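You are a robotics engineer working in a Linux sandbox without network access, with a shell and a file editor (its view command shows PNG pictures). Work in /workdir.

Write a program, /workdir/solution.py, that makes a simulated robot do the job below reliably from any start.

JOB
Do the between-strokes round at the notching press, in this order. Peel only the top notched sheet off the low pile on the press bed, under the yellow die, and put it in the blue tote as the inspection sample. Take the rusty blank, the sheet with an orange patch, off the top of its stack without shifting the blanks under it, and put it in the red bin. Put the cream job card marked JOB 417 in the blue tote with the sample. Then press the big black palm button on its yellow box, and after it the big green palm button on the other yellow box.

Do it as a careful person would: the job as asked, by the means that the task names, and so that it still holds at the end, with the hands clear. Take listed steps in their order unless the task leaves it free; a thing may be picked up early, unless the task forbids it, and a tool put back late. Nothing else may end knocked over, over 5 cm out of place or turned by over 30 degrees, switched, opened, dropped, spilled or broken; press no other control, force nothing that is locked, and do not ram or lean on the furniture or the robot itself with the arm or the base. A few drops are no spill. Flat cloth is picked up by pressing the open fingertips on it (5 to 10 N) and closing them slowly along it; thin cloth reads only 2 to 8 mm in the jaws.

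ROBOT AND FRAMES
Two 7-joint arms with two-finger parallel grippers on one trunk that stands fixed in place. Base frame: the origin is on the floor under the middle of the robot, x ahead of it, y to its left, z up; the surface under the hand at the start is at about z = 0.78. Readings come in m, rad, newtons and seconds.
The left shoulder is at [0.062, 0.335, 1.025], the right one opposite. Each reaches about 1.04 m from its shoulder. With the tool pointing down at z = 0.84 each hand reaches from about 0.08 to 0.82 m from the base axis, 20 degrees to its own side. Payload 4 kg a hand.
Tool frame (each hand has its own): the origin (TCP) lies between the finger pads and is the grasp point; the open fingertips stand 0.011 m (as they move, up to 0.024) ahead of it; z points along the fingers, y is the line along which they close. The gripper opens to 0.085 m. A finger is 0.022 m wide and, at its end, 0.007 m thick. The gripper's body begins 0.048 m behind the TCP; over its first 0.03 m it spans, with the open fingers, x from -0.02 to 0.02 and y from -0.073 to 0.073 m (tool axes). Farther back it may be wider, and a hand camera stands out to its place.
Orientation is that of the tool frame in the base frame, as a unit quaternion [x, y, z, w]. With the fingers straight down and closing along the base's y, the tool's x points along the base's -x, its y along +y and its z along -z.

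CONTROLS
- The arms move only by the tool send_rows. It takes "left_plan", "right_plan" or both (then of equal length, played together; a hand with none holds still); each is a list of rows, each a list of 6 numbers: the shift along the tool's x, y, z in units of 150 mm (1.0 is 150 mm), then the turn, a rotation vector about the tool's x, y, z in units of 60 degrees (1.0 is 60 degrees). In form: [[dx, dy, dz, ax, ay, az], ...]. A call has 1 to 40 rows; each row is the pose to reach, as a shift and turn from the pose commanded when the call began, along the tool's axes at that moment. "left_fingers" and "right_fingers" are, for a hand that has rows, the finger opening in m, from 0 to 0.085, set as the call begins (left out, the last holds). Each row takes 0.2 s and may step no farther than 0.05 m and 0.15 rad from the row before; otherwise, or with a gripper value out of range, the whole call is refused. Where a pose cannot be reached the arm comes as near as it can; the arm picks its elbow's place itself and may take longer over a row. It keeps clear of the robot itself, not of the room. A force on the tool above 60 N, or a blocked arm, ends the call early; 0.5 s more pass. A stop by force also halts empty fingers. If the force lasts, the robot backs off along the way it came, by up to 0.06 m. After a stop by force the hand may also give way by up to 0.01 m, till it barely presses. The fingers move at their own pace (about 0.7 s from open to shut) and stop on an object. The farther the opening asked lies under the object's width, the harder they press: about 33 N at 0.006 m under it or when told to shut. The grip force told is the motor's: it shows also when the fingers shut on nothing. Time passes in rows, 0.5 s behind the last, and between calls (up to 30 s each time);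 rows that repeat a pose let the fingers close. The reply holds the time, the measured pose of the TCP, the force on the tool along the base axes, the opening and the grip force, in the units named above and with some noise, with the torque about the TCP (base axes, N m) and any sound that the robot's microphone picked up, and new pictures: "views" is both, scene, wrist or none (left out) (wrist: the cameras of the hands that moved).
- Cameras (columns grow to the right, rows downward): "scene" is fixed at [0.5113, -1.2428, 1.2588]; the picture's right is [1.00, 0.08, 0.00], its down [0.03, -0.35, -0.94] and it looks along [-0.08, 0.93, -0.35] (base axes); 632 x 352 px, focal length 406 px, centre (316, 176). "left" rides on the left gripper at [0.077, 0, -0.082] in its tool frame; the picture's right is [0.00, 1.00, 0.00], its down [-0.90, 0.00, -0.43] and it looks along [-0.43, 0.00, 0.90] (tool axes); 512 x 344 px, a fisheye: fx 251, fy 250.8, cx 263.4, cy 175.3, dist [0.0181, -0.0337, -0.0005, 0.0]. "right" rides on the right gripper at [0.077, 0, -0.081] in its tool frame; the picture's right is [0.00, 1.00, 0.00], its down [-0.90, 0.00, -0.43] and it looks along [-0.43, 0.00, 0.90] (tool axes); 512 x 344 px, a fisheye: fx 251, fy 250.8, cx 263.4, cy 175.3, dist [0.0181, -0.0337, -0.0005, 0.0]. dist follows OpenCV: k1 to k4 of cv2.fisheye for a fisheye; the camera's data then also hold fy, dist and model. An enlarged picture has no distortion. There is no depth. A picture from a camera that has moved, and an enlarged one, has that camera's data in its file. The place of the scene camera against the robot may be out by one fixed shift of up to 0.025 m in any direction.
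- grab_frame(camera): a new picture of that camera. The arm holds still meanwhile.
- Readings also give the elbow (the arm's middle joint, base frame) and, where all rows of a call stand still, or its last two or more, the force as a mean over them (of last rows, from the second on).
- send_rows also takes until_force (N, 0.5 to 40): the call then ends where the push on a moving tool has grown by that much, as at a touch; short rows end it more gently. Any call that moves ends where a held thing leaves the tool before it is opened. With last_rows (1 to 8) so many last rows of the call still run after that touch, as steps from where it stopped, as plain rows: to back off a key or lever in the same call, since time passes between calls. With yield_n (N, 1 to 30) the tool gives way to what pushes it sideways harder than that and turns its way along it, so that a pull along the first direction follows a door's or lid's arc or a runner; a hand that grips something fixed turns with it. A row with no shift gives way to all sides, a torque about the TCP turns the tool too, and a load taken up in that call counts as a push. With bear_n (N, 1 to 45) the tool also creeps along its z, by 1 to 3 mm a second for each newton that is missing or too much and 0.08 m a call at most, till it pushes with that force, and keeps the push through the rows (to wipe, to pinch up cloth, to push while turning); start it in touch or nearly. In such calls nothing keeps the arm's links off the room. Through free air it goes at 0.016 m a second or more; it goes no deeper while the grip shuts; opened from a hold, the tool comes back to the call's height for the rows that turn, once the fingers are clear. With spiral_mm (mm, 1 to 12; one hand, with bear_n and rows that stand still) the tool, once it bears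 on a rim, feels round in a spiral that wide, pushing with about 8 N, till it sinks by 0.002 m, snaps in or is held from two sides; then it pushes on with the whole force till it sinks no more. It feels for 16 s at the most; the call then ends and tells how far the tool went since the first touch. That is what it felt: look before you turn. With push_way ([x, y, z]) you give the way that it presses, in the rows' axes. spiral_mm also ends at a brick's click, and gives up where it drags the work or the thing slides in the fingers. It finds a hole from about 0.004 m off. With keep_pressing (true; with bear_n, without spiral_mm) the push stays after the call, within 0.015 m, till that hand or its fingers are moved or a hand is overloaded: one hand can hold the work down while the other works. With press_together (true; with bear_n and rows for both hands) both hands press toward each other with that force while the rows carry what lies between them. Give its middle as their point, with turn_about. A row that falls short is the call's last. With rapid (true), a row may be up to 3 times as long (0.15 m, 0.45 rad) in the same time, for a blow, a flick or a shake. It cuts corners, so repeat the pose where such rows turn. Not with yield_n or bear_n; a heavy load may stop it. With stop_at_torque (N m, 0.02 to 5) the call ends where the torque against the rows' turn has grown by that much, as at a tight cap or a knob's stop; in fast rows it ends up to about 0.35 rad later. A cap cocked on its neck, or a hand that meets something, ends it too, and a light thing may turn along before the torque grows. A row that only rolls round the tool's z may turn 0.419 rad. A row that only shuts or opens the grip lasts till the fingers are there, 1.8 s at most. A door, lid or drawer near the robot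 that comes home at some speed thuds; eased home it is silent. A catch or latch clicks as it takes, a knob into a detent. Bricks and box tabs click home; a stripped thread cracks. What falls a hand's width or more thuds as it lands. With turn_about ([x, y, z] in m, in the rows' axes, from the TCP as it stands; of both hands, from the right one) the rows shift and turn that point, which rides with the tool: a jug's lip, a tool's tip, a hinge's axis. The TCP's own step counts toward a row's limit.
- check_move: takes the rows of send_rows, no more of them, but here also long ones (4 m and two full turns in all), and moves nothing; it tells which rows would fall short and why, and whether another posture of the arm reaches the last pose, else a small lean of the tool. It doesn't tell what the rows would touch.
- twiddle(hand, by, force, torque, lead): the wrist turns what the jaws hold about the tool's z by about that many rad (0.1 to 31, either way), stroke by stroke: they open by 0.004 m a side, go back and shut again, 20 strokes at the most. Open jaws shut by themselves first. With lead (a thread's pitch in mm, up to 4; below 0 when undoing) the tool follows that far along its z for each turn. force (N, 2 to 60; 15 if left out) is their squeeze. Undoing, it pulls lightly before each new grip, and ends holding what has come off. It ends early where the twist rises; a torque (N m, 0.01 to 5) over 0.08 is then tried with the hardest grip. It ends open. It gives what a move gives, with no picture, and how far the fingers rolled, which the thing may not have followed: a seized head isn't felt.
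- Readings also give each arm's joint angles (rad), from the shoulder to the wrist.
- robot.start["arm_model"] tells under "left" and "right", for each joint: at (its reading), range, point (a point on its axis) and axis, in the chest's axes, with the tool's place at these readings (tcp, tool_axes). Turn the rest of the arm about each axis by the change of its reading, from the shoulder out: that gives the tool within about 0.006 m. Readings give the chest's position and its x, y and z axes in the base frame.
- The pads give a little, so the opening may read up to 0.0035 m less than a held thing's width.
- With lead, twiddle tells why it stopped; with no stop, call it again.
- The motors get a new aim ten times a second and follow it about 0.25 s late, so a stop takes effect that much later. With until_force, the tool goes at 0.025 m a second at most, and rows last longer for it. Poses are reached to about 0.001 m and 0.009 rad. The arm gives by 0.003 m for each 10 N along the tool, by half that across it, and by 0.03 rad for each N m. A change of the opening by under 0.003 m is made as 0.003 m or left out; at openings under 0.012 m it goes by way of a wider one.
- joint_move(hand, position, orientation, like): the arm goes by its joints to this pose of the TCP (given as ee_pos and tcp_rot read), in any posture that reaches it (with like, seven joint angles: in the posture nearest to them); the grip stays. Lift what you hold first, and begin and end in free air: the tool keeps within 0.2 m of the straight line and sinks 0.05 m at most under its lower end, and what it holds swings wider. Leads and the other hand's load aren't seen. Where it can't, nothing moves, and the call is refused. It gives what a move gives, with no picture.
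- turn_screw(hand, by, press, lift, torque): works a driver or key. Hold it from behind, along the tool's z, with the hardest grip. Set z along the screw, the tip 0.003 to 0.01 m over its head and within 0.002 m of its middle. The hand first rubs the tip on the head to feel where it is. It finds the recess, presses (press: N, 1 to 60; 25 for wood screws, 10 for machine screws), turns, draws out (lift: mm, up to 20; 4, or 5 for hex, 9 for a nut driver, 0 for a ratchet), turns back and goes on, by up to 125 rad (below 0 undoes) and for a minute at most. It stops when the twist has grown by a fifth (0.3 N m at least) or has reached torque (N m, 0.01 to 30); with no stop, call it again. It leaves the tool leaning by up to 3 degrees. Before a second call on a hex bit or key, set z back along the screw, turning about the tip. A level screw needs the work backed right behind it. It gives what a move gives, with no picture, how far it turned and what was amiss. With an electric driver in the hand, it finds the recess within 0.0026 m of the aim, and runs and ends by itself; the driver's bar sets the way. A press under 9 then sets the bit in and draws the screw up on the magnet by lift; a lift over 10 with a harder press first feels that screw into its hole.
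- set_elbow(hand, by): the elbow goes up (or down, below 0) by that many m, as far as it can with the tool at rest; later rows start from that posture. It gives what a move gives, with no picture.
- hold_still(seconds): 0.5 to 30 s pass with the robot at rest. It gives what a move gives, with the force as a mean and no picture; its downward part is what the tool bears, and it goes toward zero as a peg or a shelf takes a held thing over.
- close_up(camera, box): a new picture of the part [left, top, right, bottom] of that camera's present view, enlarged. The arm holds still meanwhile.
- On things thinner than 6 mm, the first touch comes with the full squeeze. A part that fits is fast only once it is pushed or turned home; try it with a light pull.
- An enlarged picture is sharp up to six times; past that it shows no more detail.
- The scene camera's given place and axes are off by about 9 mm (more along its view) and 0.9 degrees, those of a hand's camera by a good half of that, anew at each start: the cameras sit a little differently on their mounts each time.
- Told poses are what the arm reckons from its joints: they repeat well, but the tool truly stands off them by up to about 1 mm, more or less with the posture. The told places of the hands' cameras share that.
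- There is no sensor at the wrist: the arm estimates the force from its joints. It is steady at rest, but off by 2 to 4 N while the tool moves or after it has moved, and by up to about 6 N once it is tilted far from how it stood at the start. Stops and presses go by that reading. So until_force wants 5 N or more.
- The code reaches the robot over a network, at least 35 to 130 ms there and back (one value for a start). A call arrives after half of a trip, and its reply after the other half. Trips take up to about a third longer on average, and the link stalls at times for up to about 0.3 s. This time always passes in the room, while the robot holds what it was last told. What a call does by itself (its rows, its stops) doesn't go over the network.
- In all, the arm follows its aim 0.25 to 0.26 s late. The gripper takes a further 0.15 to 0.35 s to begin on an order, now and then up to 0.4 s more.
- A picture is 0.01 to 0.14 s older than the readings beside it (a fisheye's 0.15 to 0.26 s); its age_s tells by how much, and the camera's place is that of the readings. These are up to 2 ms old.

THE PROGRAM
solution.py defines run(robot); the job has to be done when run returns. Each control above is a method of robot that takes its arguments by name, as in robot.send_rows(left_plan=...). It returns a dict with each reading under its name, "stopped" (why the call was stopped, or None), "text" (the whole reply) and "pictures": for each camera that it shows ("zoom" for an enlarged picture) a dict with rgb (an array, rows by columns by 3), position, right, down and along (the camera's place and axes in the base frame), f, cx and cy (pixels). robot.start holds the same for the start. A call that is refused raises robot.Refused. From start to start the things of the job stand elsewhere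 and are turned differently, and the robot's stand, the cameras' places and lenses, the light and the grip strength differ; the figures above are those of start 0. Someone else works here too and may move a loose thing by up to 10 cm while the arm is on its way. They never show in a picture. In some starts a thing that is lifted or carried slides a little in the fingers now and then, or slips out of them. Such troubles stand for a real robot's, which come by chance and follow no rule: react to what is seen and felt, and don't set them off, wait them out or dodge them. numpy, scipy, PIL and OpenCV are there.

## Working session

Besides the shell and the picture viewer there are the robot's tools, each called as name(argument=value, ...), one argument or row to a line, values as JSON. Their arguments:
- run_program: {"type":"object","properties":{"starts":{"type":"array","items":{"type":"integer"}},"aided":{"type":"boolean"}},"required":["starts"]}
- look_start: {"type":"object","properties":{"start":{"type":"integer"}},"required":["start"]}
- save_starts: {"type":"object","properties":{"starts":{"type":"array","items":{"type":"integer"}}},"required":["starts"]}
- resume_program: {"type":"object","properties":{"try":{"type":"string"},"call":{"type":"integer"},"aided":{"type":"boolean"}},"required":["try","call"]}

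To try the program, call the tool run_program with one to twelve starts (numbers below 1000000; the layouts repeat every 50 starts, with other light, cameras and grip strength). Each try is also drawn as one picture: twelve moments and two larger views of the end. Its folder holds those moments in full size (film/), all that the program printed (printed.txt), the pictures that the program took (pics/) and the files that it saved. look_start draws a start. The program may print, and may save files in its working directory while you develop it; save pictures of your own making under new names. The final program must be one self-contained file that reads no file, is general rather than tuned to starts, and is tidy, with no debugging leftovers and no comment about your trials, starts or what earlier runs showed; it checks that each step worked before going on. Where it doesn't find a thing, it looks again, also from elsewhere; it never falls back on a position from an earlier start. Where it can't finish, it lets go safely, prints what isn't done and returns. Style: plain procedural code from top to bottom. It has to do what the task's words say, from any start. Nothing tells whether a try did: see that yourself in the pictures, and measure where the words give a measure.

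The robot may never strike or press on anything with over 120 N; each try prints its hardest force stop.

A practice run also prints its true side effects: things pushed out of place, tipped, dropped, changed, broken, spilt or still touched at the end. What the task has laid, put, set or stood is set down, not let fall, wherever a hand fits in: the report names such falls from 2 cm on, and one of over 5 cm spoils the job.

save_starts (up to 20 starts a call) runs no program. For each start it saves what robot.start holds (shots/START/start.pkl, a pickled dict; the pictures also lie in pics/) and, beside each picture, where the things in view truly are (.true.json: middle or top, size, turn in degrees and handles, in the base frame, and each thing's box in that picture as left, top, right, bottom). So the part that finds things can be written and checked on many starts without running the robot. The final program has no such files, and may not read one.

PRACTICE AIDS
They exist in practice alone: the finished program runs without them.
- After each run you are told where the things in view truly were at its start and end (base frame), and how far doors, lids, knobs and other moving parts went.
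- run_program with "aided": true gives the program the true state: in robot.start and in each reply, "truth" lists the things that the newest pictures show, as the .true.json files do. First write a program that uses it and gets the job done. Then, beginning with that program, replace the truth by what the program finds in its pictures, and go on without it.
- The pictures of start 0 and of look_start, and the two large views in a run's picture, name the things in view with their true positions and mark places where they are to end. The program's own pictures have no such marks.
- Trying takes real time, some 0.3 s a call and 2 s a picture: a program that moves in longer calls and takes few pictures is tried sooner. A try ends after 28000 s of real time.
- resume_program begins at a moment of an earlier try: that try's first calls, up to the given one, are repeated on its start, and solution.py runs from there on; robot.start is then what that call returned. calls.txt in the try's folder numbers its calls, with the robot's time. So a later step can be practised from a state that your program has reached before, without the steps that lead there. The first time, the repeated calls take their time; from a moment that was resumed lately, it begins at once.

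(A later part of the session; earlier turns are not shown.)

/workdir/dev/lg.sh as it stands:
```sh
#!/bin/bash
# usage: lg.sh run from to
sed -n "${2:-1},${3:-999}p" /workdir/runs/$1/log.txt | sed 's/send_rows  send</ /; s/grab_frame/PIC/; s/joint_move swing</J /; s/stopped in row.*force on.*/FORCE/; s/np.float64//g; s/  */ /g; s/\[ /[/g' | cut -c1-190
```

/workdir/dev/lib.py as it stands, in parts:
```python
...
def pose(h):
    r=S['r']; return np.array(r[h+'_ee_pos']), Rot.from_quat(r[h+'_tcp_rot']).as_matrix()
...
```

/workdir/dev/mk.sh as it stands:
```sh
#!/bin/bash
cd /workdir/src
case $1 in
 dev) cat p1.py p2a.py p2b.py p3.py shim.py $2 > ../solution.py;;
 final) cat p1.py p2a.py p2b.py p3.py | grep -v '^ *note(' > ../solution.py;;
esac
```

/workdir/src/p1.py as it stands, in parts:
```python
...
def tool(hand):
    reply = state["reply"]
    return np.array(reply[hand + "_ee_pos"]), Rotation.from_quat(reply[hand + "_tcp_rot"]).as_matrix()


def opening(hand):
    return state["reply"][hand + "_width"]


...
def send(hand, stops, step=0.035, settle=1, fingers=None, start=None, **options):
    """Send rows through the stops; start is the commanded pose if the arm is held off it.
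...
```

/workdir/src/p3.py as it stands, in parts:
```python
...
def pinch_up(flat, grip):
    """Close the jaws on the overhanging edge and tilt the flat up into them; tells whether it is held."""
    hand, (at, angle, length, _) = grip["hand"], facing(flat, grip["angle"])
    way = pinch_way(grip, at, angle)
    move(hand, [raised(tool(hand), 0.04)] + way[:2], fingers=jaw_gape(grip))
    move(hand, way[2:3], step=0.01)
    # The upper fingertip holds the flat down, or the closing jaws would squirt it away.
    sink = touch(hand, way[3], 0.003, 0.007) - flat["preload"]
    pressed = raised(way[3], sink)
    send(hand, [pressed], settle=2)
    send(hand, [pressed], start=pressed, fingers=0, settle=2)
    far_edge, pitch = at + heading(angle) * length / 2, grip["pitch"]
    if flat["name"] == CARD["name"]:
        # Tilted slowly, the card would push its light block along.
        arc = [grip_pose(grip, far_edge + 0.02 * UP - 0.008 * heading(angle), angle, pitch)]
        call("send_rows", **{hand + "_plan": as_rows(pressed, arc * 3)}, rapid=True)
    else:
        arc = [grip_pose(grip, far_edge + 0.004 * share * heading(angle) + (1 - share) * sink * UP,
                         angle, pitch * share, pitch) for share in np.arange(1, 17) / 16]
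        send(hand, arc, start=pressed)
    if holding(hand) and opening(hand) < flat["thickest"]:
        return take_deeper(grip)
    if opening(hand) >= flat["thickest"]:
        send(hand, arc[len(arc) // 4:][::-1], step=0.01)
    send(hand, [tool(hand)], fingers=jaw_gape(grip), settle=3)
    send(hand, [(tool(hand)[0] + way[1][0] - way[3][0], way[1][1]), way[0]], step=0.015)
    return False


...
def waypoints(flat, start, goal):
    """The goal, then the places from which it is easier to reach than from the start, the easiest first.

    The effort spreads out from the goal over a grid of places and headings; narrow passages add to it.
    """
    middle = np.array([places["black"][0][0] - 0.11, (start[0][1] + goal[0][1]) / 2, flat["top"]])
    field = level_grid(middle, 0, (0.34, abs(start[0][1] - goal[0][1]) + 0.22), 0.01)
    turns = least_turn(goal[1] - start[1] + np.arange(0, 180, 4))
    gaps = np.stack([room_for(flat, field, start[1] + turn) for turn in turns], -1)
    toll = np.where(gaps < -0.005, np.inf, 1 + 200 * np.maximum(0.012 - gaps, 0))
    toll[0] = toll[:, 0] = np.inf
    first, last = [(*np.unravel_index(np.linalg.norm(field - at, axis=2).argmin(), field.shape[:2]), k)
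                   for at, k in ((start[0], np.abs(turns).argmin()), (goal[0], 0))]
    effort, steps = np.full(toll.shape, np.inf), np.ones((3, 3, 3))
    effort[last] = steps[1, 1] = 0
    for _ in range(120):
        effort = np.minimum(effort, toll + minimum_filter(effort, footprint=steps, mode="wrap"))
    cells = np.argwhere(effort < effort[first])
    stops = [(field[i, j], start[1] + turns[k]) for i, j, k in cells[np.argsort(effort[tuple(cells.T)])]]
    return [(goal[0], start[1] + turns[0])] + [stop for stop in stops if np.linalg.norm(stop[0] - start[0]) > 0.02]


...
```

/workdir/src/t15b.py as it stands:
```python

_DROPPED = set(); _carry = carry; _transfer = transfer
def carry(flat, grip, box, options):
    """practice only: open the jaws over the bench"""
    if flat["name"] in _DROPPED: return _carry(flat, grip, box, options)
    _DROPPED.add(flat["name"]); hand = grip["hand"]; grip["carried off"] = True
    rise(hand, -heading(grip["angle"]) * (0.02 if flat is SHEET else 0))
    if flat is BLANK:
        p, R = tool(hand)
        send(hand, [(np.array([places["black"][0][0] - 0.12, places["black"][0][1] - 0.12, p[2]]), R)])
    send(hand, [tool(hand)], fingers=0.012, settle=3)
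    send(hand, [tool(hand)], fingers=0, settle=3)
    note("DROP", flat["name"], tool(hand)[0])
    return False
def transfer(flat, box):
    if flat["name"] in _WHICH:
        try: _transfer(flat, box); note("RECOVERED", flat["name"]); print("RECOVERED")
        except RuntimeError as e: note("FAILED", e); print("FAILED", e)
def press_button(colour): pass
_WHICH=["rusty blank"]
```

```bash
cd /workdir; for r in 150 176 152; do echo "== $r"; n=$(grep -n "^DROP" runs/083_start$r/log.txt | cut -d: -f1); dev/lg.sh 083_start$r $n 999 | grep -E "FETCH|TRUE|pinch_up|FAILED|DROP|thud|FORCE" | sed 's/(array(//g; s/, 0.782 \])//g; s/[()]//g' | cut -c1-150 | head -60; done
```

```text
== 150
DROP notched sheet [0.4498 -0.174 1.1306]
 TRUE notched sheet [0.868, -0.149, 0.786] -78.0 tilt 0
 TRUE notched sheet [0.479, -0.71, 0.004] -59.0 tilt 3
FAILED the notched sheet was not found
== 176
DROP notched sheet [0.4506 -0.1727 1.1294]
 TRUE notched sheet [0.817, -0.149, 0.786] -79.0 tilt 0
 TRUE notched sheet [0.529, -0.107, 0.782] -97.0 tilt 179
FETCH [0.5282, -0.1062, 84.0 [0.5716, -0.1319, 120.0 [0.5444, -0.1619, 112.0 right 0 75 0.085 right
 TRUE notched sheet [0.542, -0.153, 0.78] -85.0 tilt 180
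FETCH [0.5421, -0.1518, 96.0 [0.5716, -0.1319, 120.0 [0.5844, -0.1318, 120.0 right 270 75 0.085 right
 TRUE notched sheet [0.581, -0.136, 0.78] -70.0 tilt 180
FAILED the fallen notched sheet cannot be slid to the bench's edge
== 152
DROP notched sheet [0.4503 -0.2223 1.1293]
FETCH [0.3969, 0.0355, 120.0 [0.5711, -0.1829, 120.0 [0.4042, -0.0329, 104.0 right 0 75 0.085 right
 TRUE reject bin [0.332, 0.262, 0.843] 5.0 tilt 0
 TRUE notched sheet [0.406, -0.026, 0.78] 108.0 tilt 180
FETCH [0.4054, -0.0278, 108.0 [0.5711, -0.1829, 120.0 [0.4242, -0.0429, 100.0 right 270 75 0.085 right
 TRUE notched sheet [0.421, -0.038, 0.78] 104.0 tilt 180
FETCH [0.4207, -0.0393, 105.0 [0.5711, -0.1829, 120.0 [0.4242, -0.0629, 108.0 right 270 75 0.085 right
 TRUE notched sheet [0.424, -0.058, 0.78] 106.0 tilt 180
FETCH [0.4235, -0.0596, 105.0 [0.5711, -0.1829, 120.0 [0.4342, -0.0829, 116.0 right 270 75 0.085 right
FETCH [0.4326, -0.0799, 111.0 [0.5711, -0.1829, 120.0 [0.4842, -0.1229, 144.0 right 270 88 0.085 right
 TRUE dispatch tote [0.374, -0.335, 0.84] 84.0 tilt 0
 TRUE notched sheet [0.453, -0.094, 0.78] 118.0 tilt 180
FETCH [0.4521, -0.095 , 117.0 [0.5711, -0.1829, 120.0 [0.4342, -0.0829, 116.0 right 270 75 0.085 right
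 TRUE notched sheet [0.437, -0.083, 0.78] 118.0 tilt 180
FETCH [0.4365, -0.0842, 117.0 [0.5711, -0.1829, 120.0 [0.5142, -0.1629, 152.0 right 270 88 0.051000000000000004 right
FETCH [0.4601, -0.109 , 120.0 [0.5711, -0.1829, 120.0 [0.4442, -0.0929, 132.0 right 270 75 0.085 right
 TRUE dispatch tote [0.373, -0.345, 0.84] 82.0 tilt 0
 TRUE notched sheet [0.448, -0.095, 0.78] 126.0 tilt 180
FETCH [0.447 , -0.0962, 126.0 [0.5711, -0.1829, 120.0 [0.4742, -0.1429, 152.0 right 270 88 0.085 right
 TRUE notched sheet [0.47, -0.138, 0.78] 142.0 tilt 180
FETCH [0.4692, -0.1391, 141.0 [0.5711, -0.1829, 120.0 [0.5142, -0.1529, 156.0 right 270 75 0.085 right
FETCH [0.5042, -0.1504, 150.0 [0.5711, -0.1829, 120.0 [0.5642, -0.2129, 124.0 right 180 88 0.085 right
 TRUE notched sheet [0.555, -0.206, 0.78] 135.0 tilt 180
FETCH [0.5538, -0.2068, 135.0 [0.5711, -0.1829, 120.0 [0.5711, -0.1829, 120.0 right 270 88 0.085 right
 TRUE notched sheet [0.572, -0.184, 0.78] 125.0 tilt 180
FETCH [0.5709, -0.1848, 126.0 [0.5711, -0.1829, 120.0 [0.5642, -0.2048, 124.0 right 0 75 0.085 right
 TRUE notched sheet [0.568, -0.202, 0.78] 125.0 tilt 180
FETCH [0.5667, -0.2026, 126.0 [0.5711, -0.1829, 120.0 [0.5711, -0.1829, 120.0 right 0 75 0.085 right
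 TRUE notched sheet [0.573, -0.183, 0.78] 121.0 tilt 180
 TRUE notched sheet [0.819, -0.2, 0.786] -79.0 tilt 0
258 860.4 r move<pinch_up [0.6432 -0.2625 0.8233] F [0.1 1.1 -0.2] w 0.0464 0.1 
259 862.2 r move<pinch_up [0.6288 -0.2384 0.7912] F [0.9 0.6 0.7] w 0.0464 0.0 
261 865.5 r pinch_up<transfer [0.6298 -0.2389 0.7824] F [-0.9 -0.8 12.5] w 0.0484 5.4 
262 867.6 r pinch_up<transfer [0.6287 -0.2368 0.7879] F [-2.2 1.3 19.6] w 0.034 26.0 
263 869.5 r pinch_up<transfer [0.6287 -0.2394 0.8125] F [-0.4 -1. 3.8] w 0.0187 27.9 the held thing left the tool
264 874.9 r pinch_up<transfer [0.6273 -0.2388 0.8265] F [3.9 -4.7 6.6] w 0.0167 27.5 
265 877.7 r pinch_up<transfer [0.6273 -0.2394 0.8298] F [2.2 -0.1 -1.1] w 0.0468 0.3 
266 880.1 r pinch_up<transfer [0.6398 -0.2553 0.9077] F [0.4 -0.4 -1. ] w 0.0464 0.0 
280 915.0 r move<pinch_up [0.6414 -0.2627 0.8232] F [0.4 0.6 0.9] w 0.0464 0.2 
281 916.8 r move<pinch_up [0.6264 -0.2377 0.7912] F [1.4 -0.8 -0.4] w 0.0464 0.1 
283 920.0 r pinch_up<transfer [0.6273 -0.2383 0.7825] F [-2.2 -0.9 13.2] w 0.0484 6.1 
284 921.8 r pinch_up<transfer [0.627 -0.2366 0.7881] F [-4.3 0.1 21.2] w 0.0337 25.5 
285 923.5 r pinch_up<transfer [0.6269 -0.2382 0.8202] F [0.7 -2.1 3.5] w 0.0184 27.9 the held thing left the tool
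286 928.9 r pinch_up<transfer [0.6262 -0.2385 0.8262] F [1.3 -6.3 7.1] w 0.0173 27.5 
287 931.7 r pinch_up<transfer [0.6262 -0.2388 0.8293] F [0.2 -0.2 -0.4] w 0.0468 0.6 
288 934.1 r pinch_up<transfer [0.6373 -0.255 0.9081] F [-0.6 0.4 -0.2] w 0.0468 0.0 
302 968.7 r move<pinch_up [0.6409 -0.2624 0.8233] F [0.6 0.1 0.7] w 0.0464 0.1 
303 970.5 r move<pinch_up [0.6273 -0.2393 0.7916] F [-0.6 -0.8 0.7] w 0.0464 0.0 
305 973.7 r pinch_up<transfer [0.6281 -0.2396 0.7827] F [-0.5 -1.6 12.5] w 0.0484 5.6 
306 975.5 r pinch_up<transfer [0.6279 -0.2372 0.7882] F [-2. -0.5 21.5] w 0.0337 27.3 
307 979.5 r pinch_up<transfer [0.5994 -0.1911 0.916 ] F [0.1 -0.1 -0.3] w 0.0007 20.9 
 TRUE notched sheet [0.395, -0.273, 1.085] 81.0 tilt 100
 TRUE notched sheet [0.389, -0.311, 0.784] 80.0 tilt 180
```

```bash
cd /workdir; python - <<'E'
p='src/p3.py'; s=open(p).read()
s=s.replace("np.argwhere(effort < effort[first])","np.argwhere(effort < effort[first] + 6)")
s=s.replace('''"""The goal, then the places from which it is easier to reach than from the start, the easiest first.''','''"""The goal, then the places from which it is hardly harder to reach than from the start, the easiest first.''')
old='''        send(hand, arc, start=pressed)
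'''
new='''        stopped = send(hand, arc, start=pressed) or ""
        if "left the tool" in stopped and opening(hand) > flat["thickest"]:  # it has only shifted in the jaws
            send(hand, [pose for pose in arc[:-1] if pose[0][2] > tool(hand)[0][2]] + arc[-1:])
'''
assert old in s
s=s.replace(old,new)
open(p,'w').write(s)
E
python dev/diag.py 26,0.581,-0.136,110 26,0.571,-0.133,132; dev/mk.sh dev t15b.py
```

```text
[]
26,0.581,-0.136,110 goal (array([ 0.571, -0.133,  0.782]), 120.0)
    [ 0.555 -0.156  0.782] 112.0 gap 0.024 right 75 0.085 0.0 270 5s
    [ 0.571 -0.133  0.782] 120.0 gap 0.009 right 75 0.085 0.0 270 5s
26,0.571,-0.133,132 goal (array([ 0.571, -0.133,  0.782]), 120.0)
    [ 0.575 -0.153  0.782] 124.0 gap 0.012 right 75 0.085 0.0 270 5s
    [ 0.571 -0.133  0.782] 120.0 gap 0.009 right 75 0.085 0.0 270 5s
```

run_program(
  starts=[151,176,183,186,187,166],
  aided=true,
)

```text
start 151: the program ran to its end; ended at 532 s after 199 calls; force stops 0; side effects: none; picture: runs/084_start151/film.png
truly, at the start (base frame, m): notched sheet middle [0.819, -0.153, 0.787], turned -77.0 degrees; dispatch tote middle [0.33, -0.59, 0.84], turned 8.0 degrees; rusty blank middle [0.702, 0.284, 0.88], turned -90.0 degrees; reject bin middle [0.316, 0.354, 0.842], turned 137.0 degrees; job card middle [0.338, -0.09, 0.811], turned -90.0 degrees; black palm button middle [0.535, 0.03, 0.849], slid to -0.0 (shut 0.0, open 0.006); green palm button middle [0.535, -0.35, 0.849], slid to -0.0 (shut 0.0, open 0.006); counter reset button middle [0.515, 0.205, 0.852], slid to -0.0 (shut 0.0, open 0.005); sanding block middle [0.338, -0.09, 0.795], turned -90.0 degrees; mode selector middle [0.53, 0.3, 0.854], turned to 0.0 degrees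 (shut 0.0, open 60.0); stop button middle [0.52, 0.365, 0.852], slid to -0.0 (shut 0.0, open 0.005)
truly, at the end (base frame, m): notched sheet middle [0.819, -0.153, 0.787], turned -77.0 degrees; dispatch tote middle [0.33, -0.59, 0.84], turned 8.0 degrees; rusty blank middle [0.317, 0.363, 0.784], turned -133.0 degrees; reject bin middle [0.316, 0.354, 0.843], turned 137.0 degrees; job card middle [0.338, -0.09, 0.811], turned -90.0 degrees; black palm button middle [0.535, 0.03, 0.849], slid to -0.0 (shut 0.0, open 0.006); green palm button middle [0.535, -0.35, 0.849], slid to -0.0 (shut 0.0, open 0.006); stop button middle [0.52, 0.365, 0.852], slid to -0.0 (shut 0.0, open 0.005); start button middle [0.52, 0.415, 0.852], slid to -0.0 (shut 0.0, open 0.005); emergency stop knob middle [0.535, 0.48, 0.869], slid to 0.0 (shut 0.0, open 0.008); mode selector middle [0.53, 0.3, 0.854], turned to 0.0 degrees (shut 0.0, open 60.0); mains isolator middle [0.43, -0.83, 0.863], turned to 90.0 degrees (shut 0.0, open 90.0); counter reset button middle [0.515, 0.205, 0.852], slid to -0.0 (shut 0.0, open 0.005)
truly, parts that move: black palm button slides from 0 (shut) to 6 (open) mm: -0 at the start, -0 to -0 on the way, -0 at the end; green palm button slides from 0 (shut) to 6 (open) mm: -0 at the start, -0 to -0 on the way, -0 at the end; counter reset button slides from 0 (shut) to 5 (open) mm: -0 at the start, -0 to -0 on the way, -0 at the end; mode selector turns from 0 (shut) to 60 (open) degrees: 0 at the start, 0 to 0 on the way, 0 at the end; stop button slides from 0 (shut) to 5 (open) mm: -0 at the start, -0 to -0 on the way, -0 at the end; start button slides from 0 (shut) to 5 (open) mm: -0 at the start, -0 to -0 on the way, -0 at the end; emergency stop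 knob slides from 0 (shut) to 8 (open) mm: 0 at the start, 0 to 0 on the way, 0 at the end; mains isolator turns from 0 (shut) to 90 (open) degrees: 90 at the start, 90 to 90 on the way, 90 at the end
RECOVERED
The round is done.

start 176: the program ran to its end; ended at 426 s after 165 calls; force stops 0; side effects: none; picture: runs/084_start176/film.png
truly, at the start (base frame, m): notched sheet middle [0.819, -0.153, 0.787], turned -77.0 degrees; dispatch tote middle [0.368, -0.332, 0.84], turned 97.0 degrees; rusty blank middle [0.702, 0.284, 0.88], turned -90.0 degrees; reject bin middle [0.368, 0.278, 0.842], turned 7.0 degrees; job card middle [0.3, -0.011, 0.811], turned -90.0 degrees; black palm button middle [0.535, 0.03, 0.849], slid to -0.0 (shut 0.0, open 0.006); green palm button middle [0.535, -0.35, 0.849], slid to -0.0 (shut 0.0, open 0.006); counter reset button middle [0.515, 0.205, 0.852], slid to -0.0 (shut 0.0, open 0.005); mode selector middle [0.53, 0.3, 0.854], turned to 0.0 degrees (shut 0.0, open 60.0); stop button middle [0.52, 0.365, 0.852], slid to -0.0 (shut 0.0, open 0.005); sanding block middle [0.3, -0.011, 0.795], turned -90.0 degrees; steel blank middle [0.702, 0.284, 0.879], turned -91.0 degrees; steel blank middle [0.702, 0.284, 0.879], turned -91.0 degrees; steel blank middle [0.702, 0.284, 0.878], turned -91.0 degrees; steel blank middle [0.703, 0.284, 0.877], turned -91.0 degrees; steel blank middle [0.701, 0.285, 0.875], turned -92.0 degrees
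truly, at the end (base frame, m): 
truly, parts that move: black palm button slides from 0 (shut) to 6 (open) mm: -0 at the start, -0 to -0 on the way, -0 at the end; green palm button slides from 0 (shut) to 6 (open) mm: -0 at the start, -0 to -0 on the way, -0 at the end; counter reset button slides from 0 (shut) to 5 (open) mm: -0 at the start, -0 to -0 on the way, -0 at the end; mode selector turns from 0 (shut) to 60 (open) degrees: 0 at the start, 0 to 0 on the way, 0 at the end; stop button slides from 0 (shut) to 5 (open) mm: -0 at the start, -0 to -0 on the way, -0 at the end; start button slides from 0 (shut) to 5 (open) mm: -0 at the start, -0 to -0 on the way, -0 at the end; emergency stop knob slides from 0 (shut) to 8 (open) mm: 0 at the start, 0 to 0 on the way, 0 at the end; mains isolator turns from 0 (shut) to 90 (open) degrees: 90 at the start, 90 to 90 on the way, 90 at the end
RECOVERED
The round is done.

start 183: the program ran to its end; ended at 298 s after 145 calls; force stops 0; side effects: blank was pushed out of place; blank stained was dropped, not set down; rusty blank was let fall 28 cm into its place; picture: runs/084_start183/film.png
truly, at the start (base frame, m): notched sheet middle [0.819, -0.103, 0.787], turned -77.0 degrees; dispatch tote middle [0.34, -0.269, 0.84], turned -90.0 degrees; rusty blank middle [0.702, 0.334, 0.88], turned -90.0 degrees; reject bin middle [0.316, 0.37, 0.842], turned 59.0 degrees; job card middle [0.3, 0.061, 0.811], turned -90.0 degrees; black palm button middle [0.535, 0.08, 0.849], slid to -0.0 (shut 0.0, open 0.006); green palm button middle [0.535, -0.3, 0.849], slid to -0.0 (shut 0.0, open 0.006); counter reset button middle [0.515, 0.255, 0.852], slid to -0.0 (shut 0.0, open 0.005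); mode selector middle [0.53, 0.35, 0.854], turned to 0.0 degrees (shut 0.0, open 60.0); sanding block middle [0.3, 0.061, 0.795], turned -90.0 degrees; stop button middle [0.52, 0.415, 0.852], slid to -0.0 (shut 0.0, open 0.005); steel blank middle [0.702, 0.334, 0.879], turned -91.0 degrees; steel blank middle [0.702, 0.335, 0.876], turned -91.0 degrees; strapped blank bundle middle [0.703, 0.336, 0.859], turned -92.0 degrees; start button middle [0.52, 0.465, 0.852], slid to -0.0 (shut 0.0, open 0.005); strapped blank bundle middle [0.703, 0.336, 0.828], turned -92.0 degrees
truly, at the end (base frame, m): notched sheet middle [0.819, -0.103, 0.787], turned -77.0 degrees; dispatch tote middle [0.34, -0.269, 0.84], turned -90.0 degrees; rusty blank middle [0.495, -0.06, 0.782], turned -83.0 degrees; reject bin middle [0.316, 0.37, 0.843], turned 59.0 degrees; job card middle [0.3, 0.061, 0.811], turned -90.0 degrees; black palm button middle [0.535, 0.08, 0.849], slid to -0.0 (shut 0.0, open 0.006); green palm button middle [0.535, -0.3, 0.849], slid to -0.0 (shut 0.0, open 0.006); mode selector middle [0.53, 0.35, 0.854], turned to 0.0 degrees (shut 0.0, open 60.0); stop button middle [0.52, 0.415, 0.852], slid to -0.0 (shut 0.0, open 0.005); counter reset button middle [0.515, 0.255, 0.852], slid to -0.0 (shut 0.0, open 0.005); start button middle [0.52, 0.465, 0.852], slid to -0.0 (shut 0.0, open 0.005); mains isolator middle [0.43, -0.78, 0.863], turned to 90.0 degrees (shut 0.0, open 90.0); steel blank middle [0.313, 0.367, 0.784], turned -31.0 degrees; emergency stop knob middle [0.535, 0.53, 0.869], slid to 0.0 (shut 0.0, open 0.008)
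truly, parts that move: black palm button slides from 0 (shut) to 6 (open) mm: -0 at the start, -0 to -0 on the way, -0 at the end; green palm button slides from 0 (shut) to 6 (open) mm: -0 at the start, -0 to -0 on the way, -0 at the end; counter reset button slides from 0 (shut) to 5 (open) mm: -0 at the start, -0 to -0 on the way, -0 at the end; mode selector turns from 0 (shut) to 60 (open) degrees: 0 at the start, 0 to 0 on the way, 0 at the end; stop button slides from 0 (shut) to 5 (open) mm: -0 at the start, -0 to -0 on the way, -0 at the end; start button slides from 0 (shut) to 5 (open) mm: -0 at the start, -0 to -0 on the way, -0 at the end; emergency stop knob slides from 0 (shut) to 8 (open) mm: 0 at the start, 0 to 0 on the way, 0 at the end; mains isolator turns from 0 (shut) to 90 (open) degrees: 90 at the start, 90 to 90 on the way, 90 at the end
RECOVERED
The round is done.

start 186: the program ran to its end; ended at 468 s after 175 calls; force stops 0; side effects: none; picture: runs/084_start186/film.png
truly, at the start (base frame, m): notched sheet middle [0.819, -0.153, 0.787], turned -77.0 degrees; dispatch tote middle [0.334, -0.418, 0.84], turned 96.0 degrees; rusty blank middle [0.702, 0.284, 0.88], turned -90.0 degrees; reject bin middle [0.346, 0.3, 0.842], turned -1.0 degrees; job card middle [0.3, -0.039, 0.811], turned -90.0 degrees; black palm button middle [0.535, 0.03, 0.849], slid to -0.0 (shut 0.0, open 0.006); green palm button middle [0.535, -0.35, 0.849], slid to -0.0 (shut 0.0, open 0.006); counter reset button middle [0.515, 0.205, 0.852], slid to -0.0 (shut 0.0, open 0.005); mode selector middle [0.53, 0.3, 0.854], turned to 0.0 degrees (shut 0.0, open 60.0); stop button middle [0.52, 0.365, 0.852], slid to -0.0 (shut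 0.0, open 0.005); start button middle [0.52, 0.415, 0.852], slid to -0.0 (shut 0.0, open 0.005); steel blank middle [0.702, 0.284, 0.879], turned -91.0 degrees; steel blank middle [0.702, 0.284, 0.879], turned -91.0 degrees; steel blank middle [0.703, 0.284, 0.877], turned -91.0 degrees; steel blank middle [0.701, 0.285, 0.875], turned -92.0 degrees; steel blank middle [0.702, 0.285, 0.876], turned -91.0 degrees
truly, at the end (base frame, m): notched sheet middle [0.819, -0.153, 0.787], turned -77.0 degrees; dispatch tote middle [0.334, -0.418, 0.84], turned 96.0 degrees; rusty blank middle [0.344, 0.292, 0.784], turned -91.0 degrees; reject bin middle [0.346, 0.3, 0.843], turned 0.0 degrees; job card middle [0.3, -0.039, 0.811], turned -90.0 degrees; black palm button middle [0.535, 0.03, 0.849], slid to -0.0 (shut 0.0, open 0.006); green palm button middle [0.535, -0.35, 0.849], slid to -0.0 (shut 0.0, open 0.006); counter reset button middle [0.515, 0.205, 0.852], slid to -0.0 (shut 0.0, open 0.005); mode selector middle [0.53, 0.3, 0.854], turned to 0.0 degrees (shut 0.0, open 60.0); stop button middle [0.52, 0.365, 0.852], slid to -0.0 (shut 0.0, open 0.005); start button middle [0.52, 0.415, 0.852], slid to -0.0 (shut 0.0, open 0.005); mains isolator middle [0.43, -0.83, 0.863], turned to 90.0 degrees (shut 0.0, open 90.0); emergency stop knob middle [0.535, 0.48, 0.869], slid to 0.0 (shut 0.0, open 0.008)
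truly, parts that move: black palm button slides from 0 (shut) to 6 (open) mm: -0 at the start, -0 to -0 on the way, -0 at the end; green palm button slides from 0 (shut) to 6 (open) mm: -0 at the start, -0 to -0 on the way, -0 at the end; counter reset button slides from 0 (shut) to 5 (open) mm: -0 at the start, -0 to -0 on the way, -0 at the end; mode selector turns from 0 (shut) to 60 (open) degrees: 0 at the start, 0 to 0 on the way, 0 at the end; stop button slides from 0 (shut) to 5 (open) mm: -0 at the start, -0 to -0 on the way, -0 at the end; start button slides from 0 (shut) to 5 (open) mm: -0 at the start, -0 to -0 on the way, -0 at the end; emergency stop knob slides from 0 (shut) to 8 (open) mm: 0 at the start, 0 to 0 on the way, 0 at the end; mains isolator turns from 0 (shut) to 90 (open) degrees: 90 at the start, 90 to 90 on the way, 90 at the end
RECOVERED
The round is done.

start 187: the program ran to its end; ended at 761 s after 314 calls; force stops 0; side effects: none; picture: runs/084_start187/film.png
truly, at the start (base frame, m): notched sheet middle [0.819, -0.153, 0.787], turned -77.0 degrees; dispatch tote middle [0.36, -0.458, 0.84], turned -147.0 degrees; rusty blank middle [0.702, 0.284, 0.88], turned -90.0 degrees; reject bin middle [0.338, 0.315, 0.842], turned -98.0 degrees; job card middle [0.3, 0.013, 0.811], turned -90.0 degrees; black palm button middle [0.535, 0.03, 0.849], slid to -0.0 (shut 0.0, open 0.006); green palm button middle [0.535, -0.35, 0.849], slid to -0.0 (shut 0.0, open 0.006); counter reset button middle [0.515, 0.205, 0.852], slid to -0.0 (shut 0.0, open 0.005); mode selector middle [0.53, 0.3, 0.854], turned to 0.0 degrees (shut 0.0, open 60.0); stop button middle [0.52, 0.365, 0.852], slid to -0.0 (shut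 0.0, open 0.005)
truly, at the end (base frame, m): notched sheet middle [0.819, -0.153, 0.787], turned -77.0 degrees; dispatch tote middle [0.36, -0.458, 0.84], turned -147.0 degrees; rusty blank middle [0.56, -0.202, 0.78], turned -32.0 degrees; reject bin middle [0.338, 0.315, 0.842], turned -98.0 degrees; job card middle [0.3, 0.013, 0.811], turned -90.0 degrees; black palm button middle [0.535, 0.03, 0.849], slid to -0.0 (shut 0.0, open 0.006); green palm button middle [0.535, -0.35, 0.849], slid to -0.0 (shut 0.0, open 0.006); notched sheet middle [0.807, -0.147, 0.781], turned -82.0 degrees; notched sheet middle [0.81, -0.148, 0.783], turned -81.0 degrees; notched sheet middle [0.811, -0.144, 0.782], turned -84.0 degrees; notched sheet middle [0.812, -0.146, 0.783], turned -82.0 degrees; notched sheet middle [0.813, -0.149, 0.784], turned -80.0 degrees; notched sheet middle [0.815, -0.147, 0.785], turned -81.0 degrees; notched sheet middle [0.817, -0.15, 0.786], turned -79.0 degrees; steel blank middle [0.863, 0.089, 0.84], turned -90.0 degrees; steel blank middle [0.867, 0.087, 0.841], turned -88.0 degrees
truly, parts that move: black palm button slides from 0 (shut) to 6 (open) mm: -0 at the start, -0 to -0 on the way, -0 at the end; green palm button slides from 0 (shut) to 6 (open) mm: -0 at the start, -0 to -0 on the way, -0 at the end; counter reset button slides from 0 (shut) to 5 (open) mm: -0 at the start, -0 to -0 on the way, -0 at the end; mode selector turns from 0 (shut) to 60 (open) degrees: 0 at the start, 0 to 0 on the way, 0 at the end; stop button slides from 0 (shut) to 5 (open) mm: -0 at the start, -0 to -0 on the way, -0 at the end; start button slides from 0 (shut) to 5 (open) mm: -0 at the start, -0 to -0 on the way, -0 at the end; emergency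 stop knob slides from 0 (shut) to 8 (open) mm: 0 at the start, 0 to 0 on the way, 0 at the end; mains isolator turns from 0 (shut) to 90 (open) degrees: 90 at the start, 90 to 90 on the way, 90 at the end
FAILED the rusty blank slipped and could not be taken again
The round is done.

start 166: the program ran to its end; ended at 920 s after 373 calls; force stops 0; side effects: none; picture: runs/084_start166/film.png
truly, at the start (base frame, m): notched sheet middle [0.819, -0.153, 0.787], turned -77.0 degrees; dispatch tote middle [0.301, -0.246, 0.84], turned -88.0 degrees; rusty blank middle [0.702, 0.284, 0.88], turned -90.0 degrees; reject bin middle [0.339, 0.317, 0.842], turned -9.0 degrees; job card middle [0.3, 0.0, 0.811], turned -90.0 degrees; black palm button middle [0.535, 0.03, 0.849], slid to -0.0 (shut 0.0, open 0.006); green palm button middle [0.535, -0.35, 0.849], slid to -0.0 (shut 0.0, open 0.006); counter reset button middle [0.515, 0.205, 0.852], slid to -0.0 (shut 0.0, open 0.005); mode selector middle [0.53, 0.3, 0.854], turned to 0.0 degrees (shut 0.0, open 60.0); stop button middle [0.52, 0.365, 0.852], slid to -0.0 (shut 0.0, open 0.005); sanding block middle [0.3, 0.0, 0.795], turned -90.0 degrees; steel blank middle [0.702, 0.284, 0.879], turned -91.0 degrees; steel blank middle [0.702, 0.284, 0.879], turned -91.0 degrees; start button middle [0.52, 0.415, 0.852], slid to -0.0 (shut 0.0, open 0.005); steel blank middle [0.702, 0.284, 0.878], turned -91.0 degrees; steel blank middle [0.703, 0.284, 0.877], turned -91.0 degrees
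truly, at the end (base frame, m): notched sheet middle [0.819, -0.153, 0.787], turned -77.0 degrees; dispatch tote middle [0.301, -0.246, 0.84], turned -88.0 degrees; rusty blank middle [0.559, -0.204, 0.78], turned -33.0 degrees; reject bin middle [0.339, 0.317, 0.842], turned -9.0 degrees; job card middle [0.3, 0.0, 0.811], turned -90.0 degrees; black palm button middle [0.535, 0.03, 0.849], slid to -0.0 (shut 0.0, open 0.006); green palm button middle [0.535, -0.35, 0.849], slid to -0.0 (shut 0.0, open 0.006); notched sheet middle [0.807, -0.147, 0.781], turned -82.0 degrees; notched sheet middle [0.81, -0.148, 0.783], turned -81.0 degrees; notched sheet middle [0.811, -0.144, 0.782], turned -84.0 degrees; notched sheet middle [0.812, -0.146, 0.783], turned -82.0 degrees; notched sheet middle [0.813, -0.149, 0.784], turned -80.0 degrees; notched sheet middle [0.815, -0.147, 0.785], turned -81.0 degrees; notched sheet middle [0.817, -0.15, 0.786], turned -79.0 degrees; steel blank middle [0.863, 0.089, 0.84], turned -90.0 degrees; steel blank middle [0.867, 0.087, 0.841], turned -88.0 degrees
truly, parts that move: black palm button slides from 0 (shut) to 6 (open) mm: -0 at the start, -0 to -0 on the way, -0 at the end; green palm button slides from 0 (shut) to 6 (open) mm: -0 at the start, -0 to -0 on the way, -0 at the end; counter reset button slides from 0 (shut) to 5 (open) mm: -0 at the start, -0 to -0 on the way, -0 at the end; mode selector turns from 0 (shut) to 60 (open) degrees: 0 at the start, 0 to 0 on the way, 0 at the end; stop button slides from 0 (shut) to 5 (open) mm: -0 at the start, -0 to -0 on the way, -0 at the end; start button slides from 0 (shut) to 5 (open) mm: -0 at the start, -0 to -0 on the way, -0 at the end; emergency stop knob slides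 from 0 (shut) to 8 (open) mm: 0 at the start, 0 to 0 on the way, 0 at the end; mains isolator turns from 0 (shut) to 90 (open) degrees: 90 at the start, 90 to 90 on the way, 90 at the end
FAILED the rusty blank slipped and could not be taken again
The round is done.
```

```bash
cd /workdir; ls; ls src dev backup; wc -l src/*; ls runs | tail -20
```

```text
backup
dev
log.txt
pics
runs
shots
solution.py
src
start0
tab.py
backup:
final_068.py
final_079.py
solution_044.py
src_044
src_049
src_054
src_055
src_056
src_059
src_061
src_066
src_068
src_079
src_082

dev:
after.sh
blk.py
coll.py
cp.py
diag.py
e1.py
e10.py
e11.py
e12.py
e13.py
e2.py
e3.py
e4.py
e5.py
e6.py
e7.py
e8.py
e9.py
f1058.py
fr.py
ft.py
grid.py
held.sh
kin.py
lg.sh
lib.py
map.py
mc.py
mk.sh
mont.py
near.py
offline.py
pe.sh
pk.sh
plan.py
resume.py
rust.py
sl.py
steps.py
study.py
t4.py
td.sh
under.py

src:
p1.py
p2_truth.py
p2a.py
p2b.py
p3.py
shim.py
t1.py
t10.py
t11.py
t12.py
t13.py
t14.py
t15.py
t15b.py
t15s.py
t2.py
t3.py
t4.py
t4x.py
t5.py
t6.py
t7.py
t8.py
t9.py
  411 src/p1.py
   24 src/p2_truth.py
  137 src/p2a.py
  331 src/p2b.py
  553 src/p3.py
   41 src/shim.py
   25 src/t1.py
    7 src/t10.py
   30 src/t11.py
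   17 src/t12.py
    6 src/t13.py
   22 src/t14.py
   19 src/t15.py
   20 src/t15b.py
   20 src/t15s.py
   10 src/t2.py
   21 src/t3.py
   27 src/t4.py
   38 src/t4x.py
   16 src/t5.py
   18 src/t6.py
   22 src/t7.py
   21 src/t8.py
   23 src/t9.py
 1859 total
082_start150
082_start152
082_start153
082_start158
082_start168
082_start175
082_start176
082_start177
083_start150
083_start152
083_start158
083_start164
083_start175
083_start176
084_start151
084_start166
084_start176
084_start183
084_start186
084_start187
```

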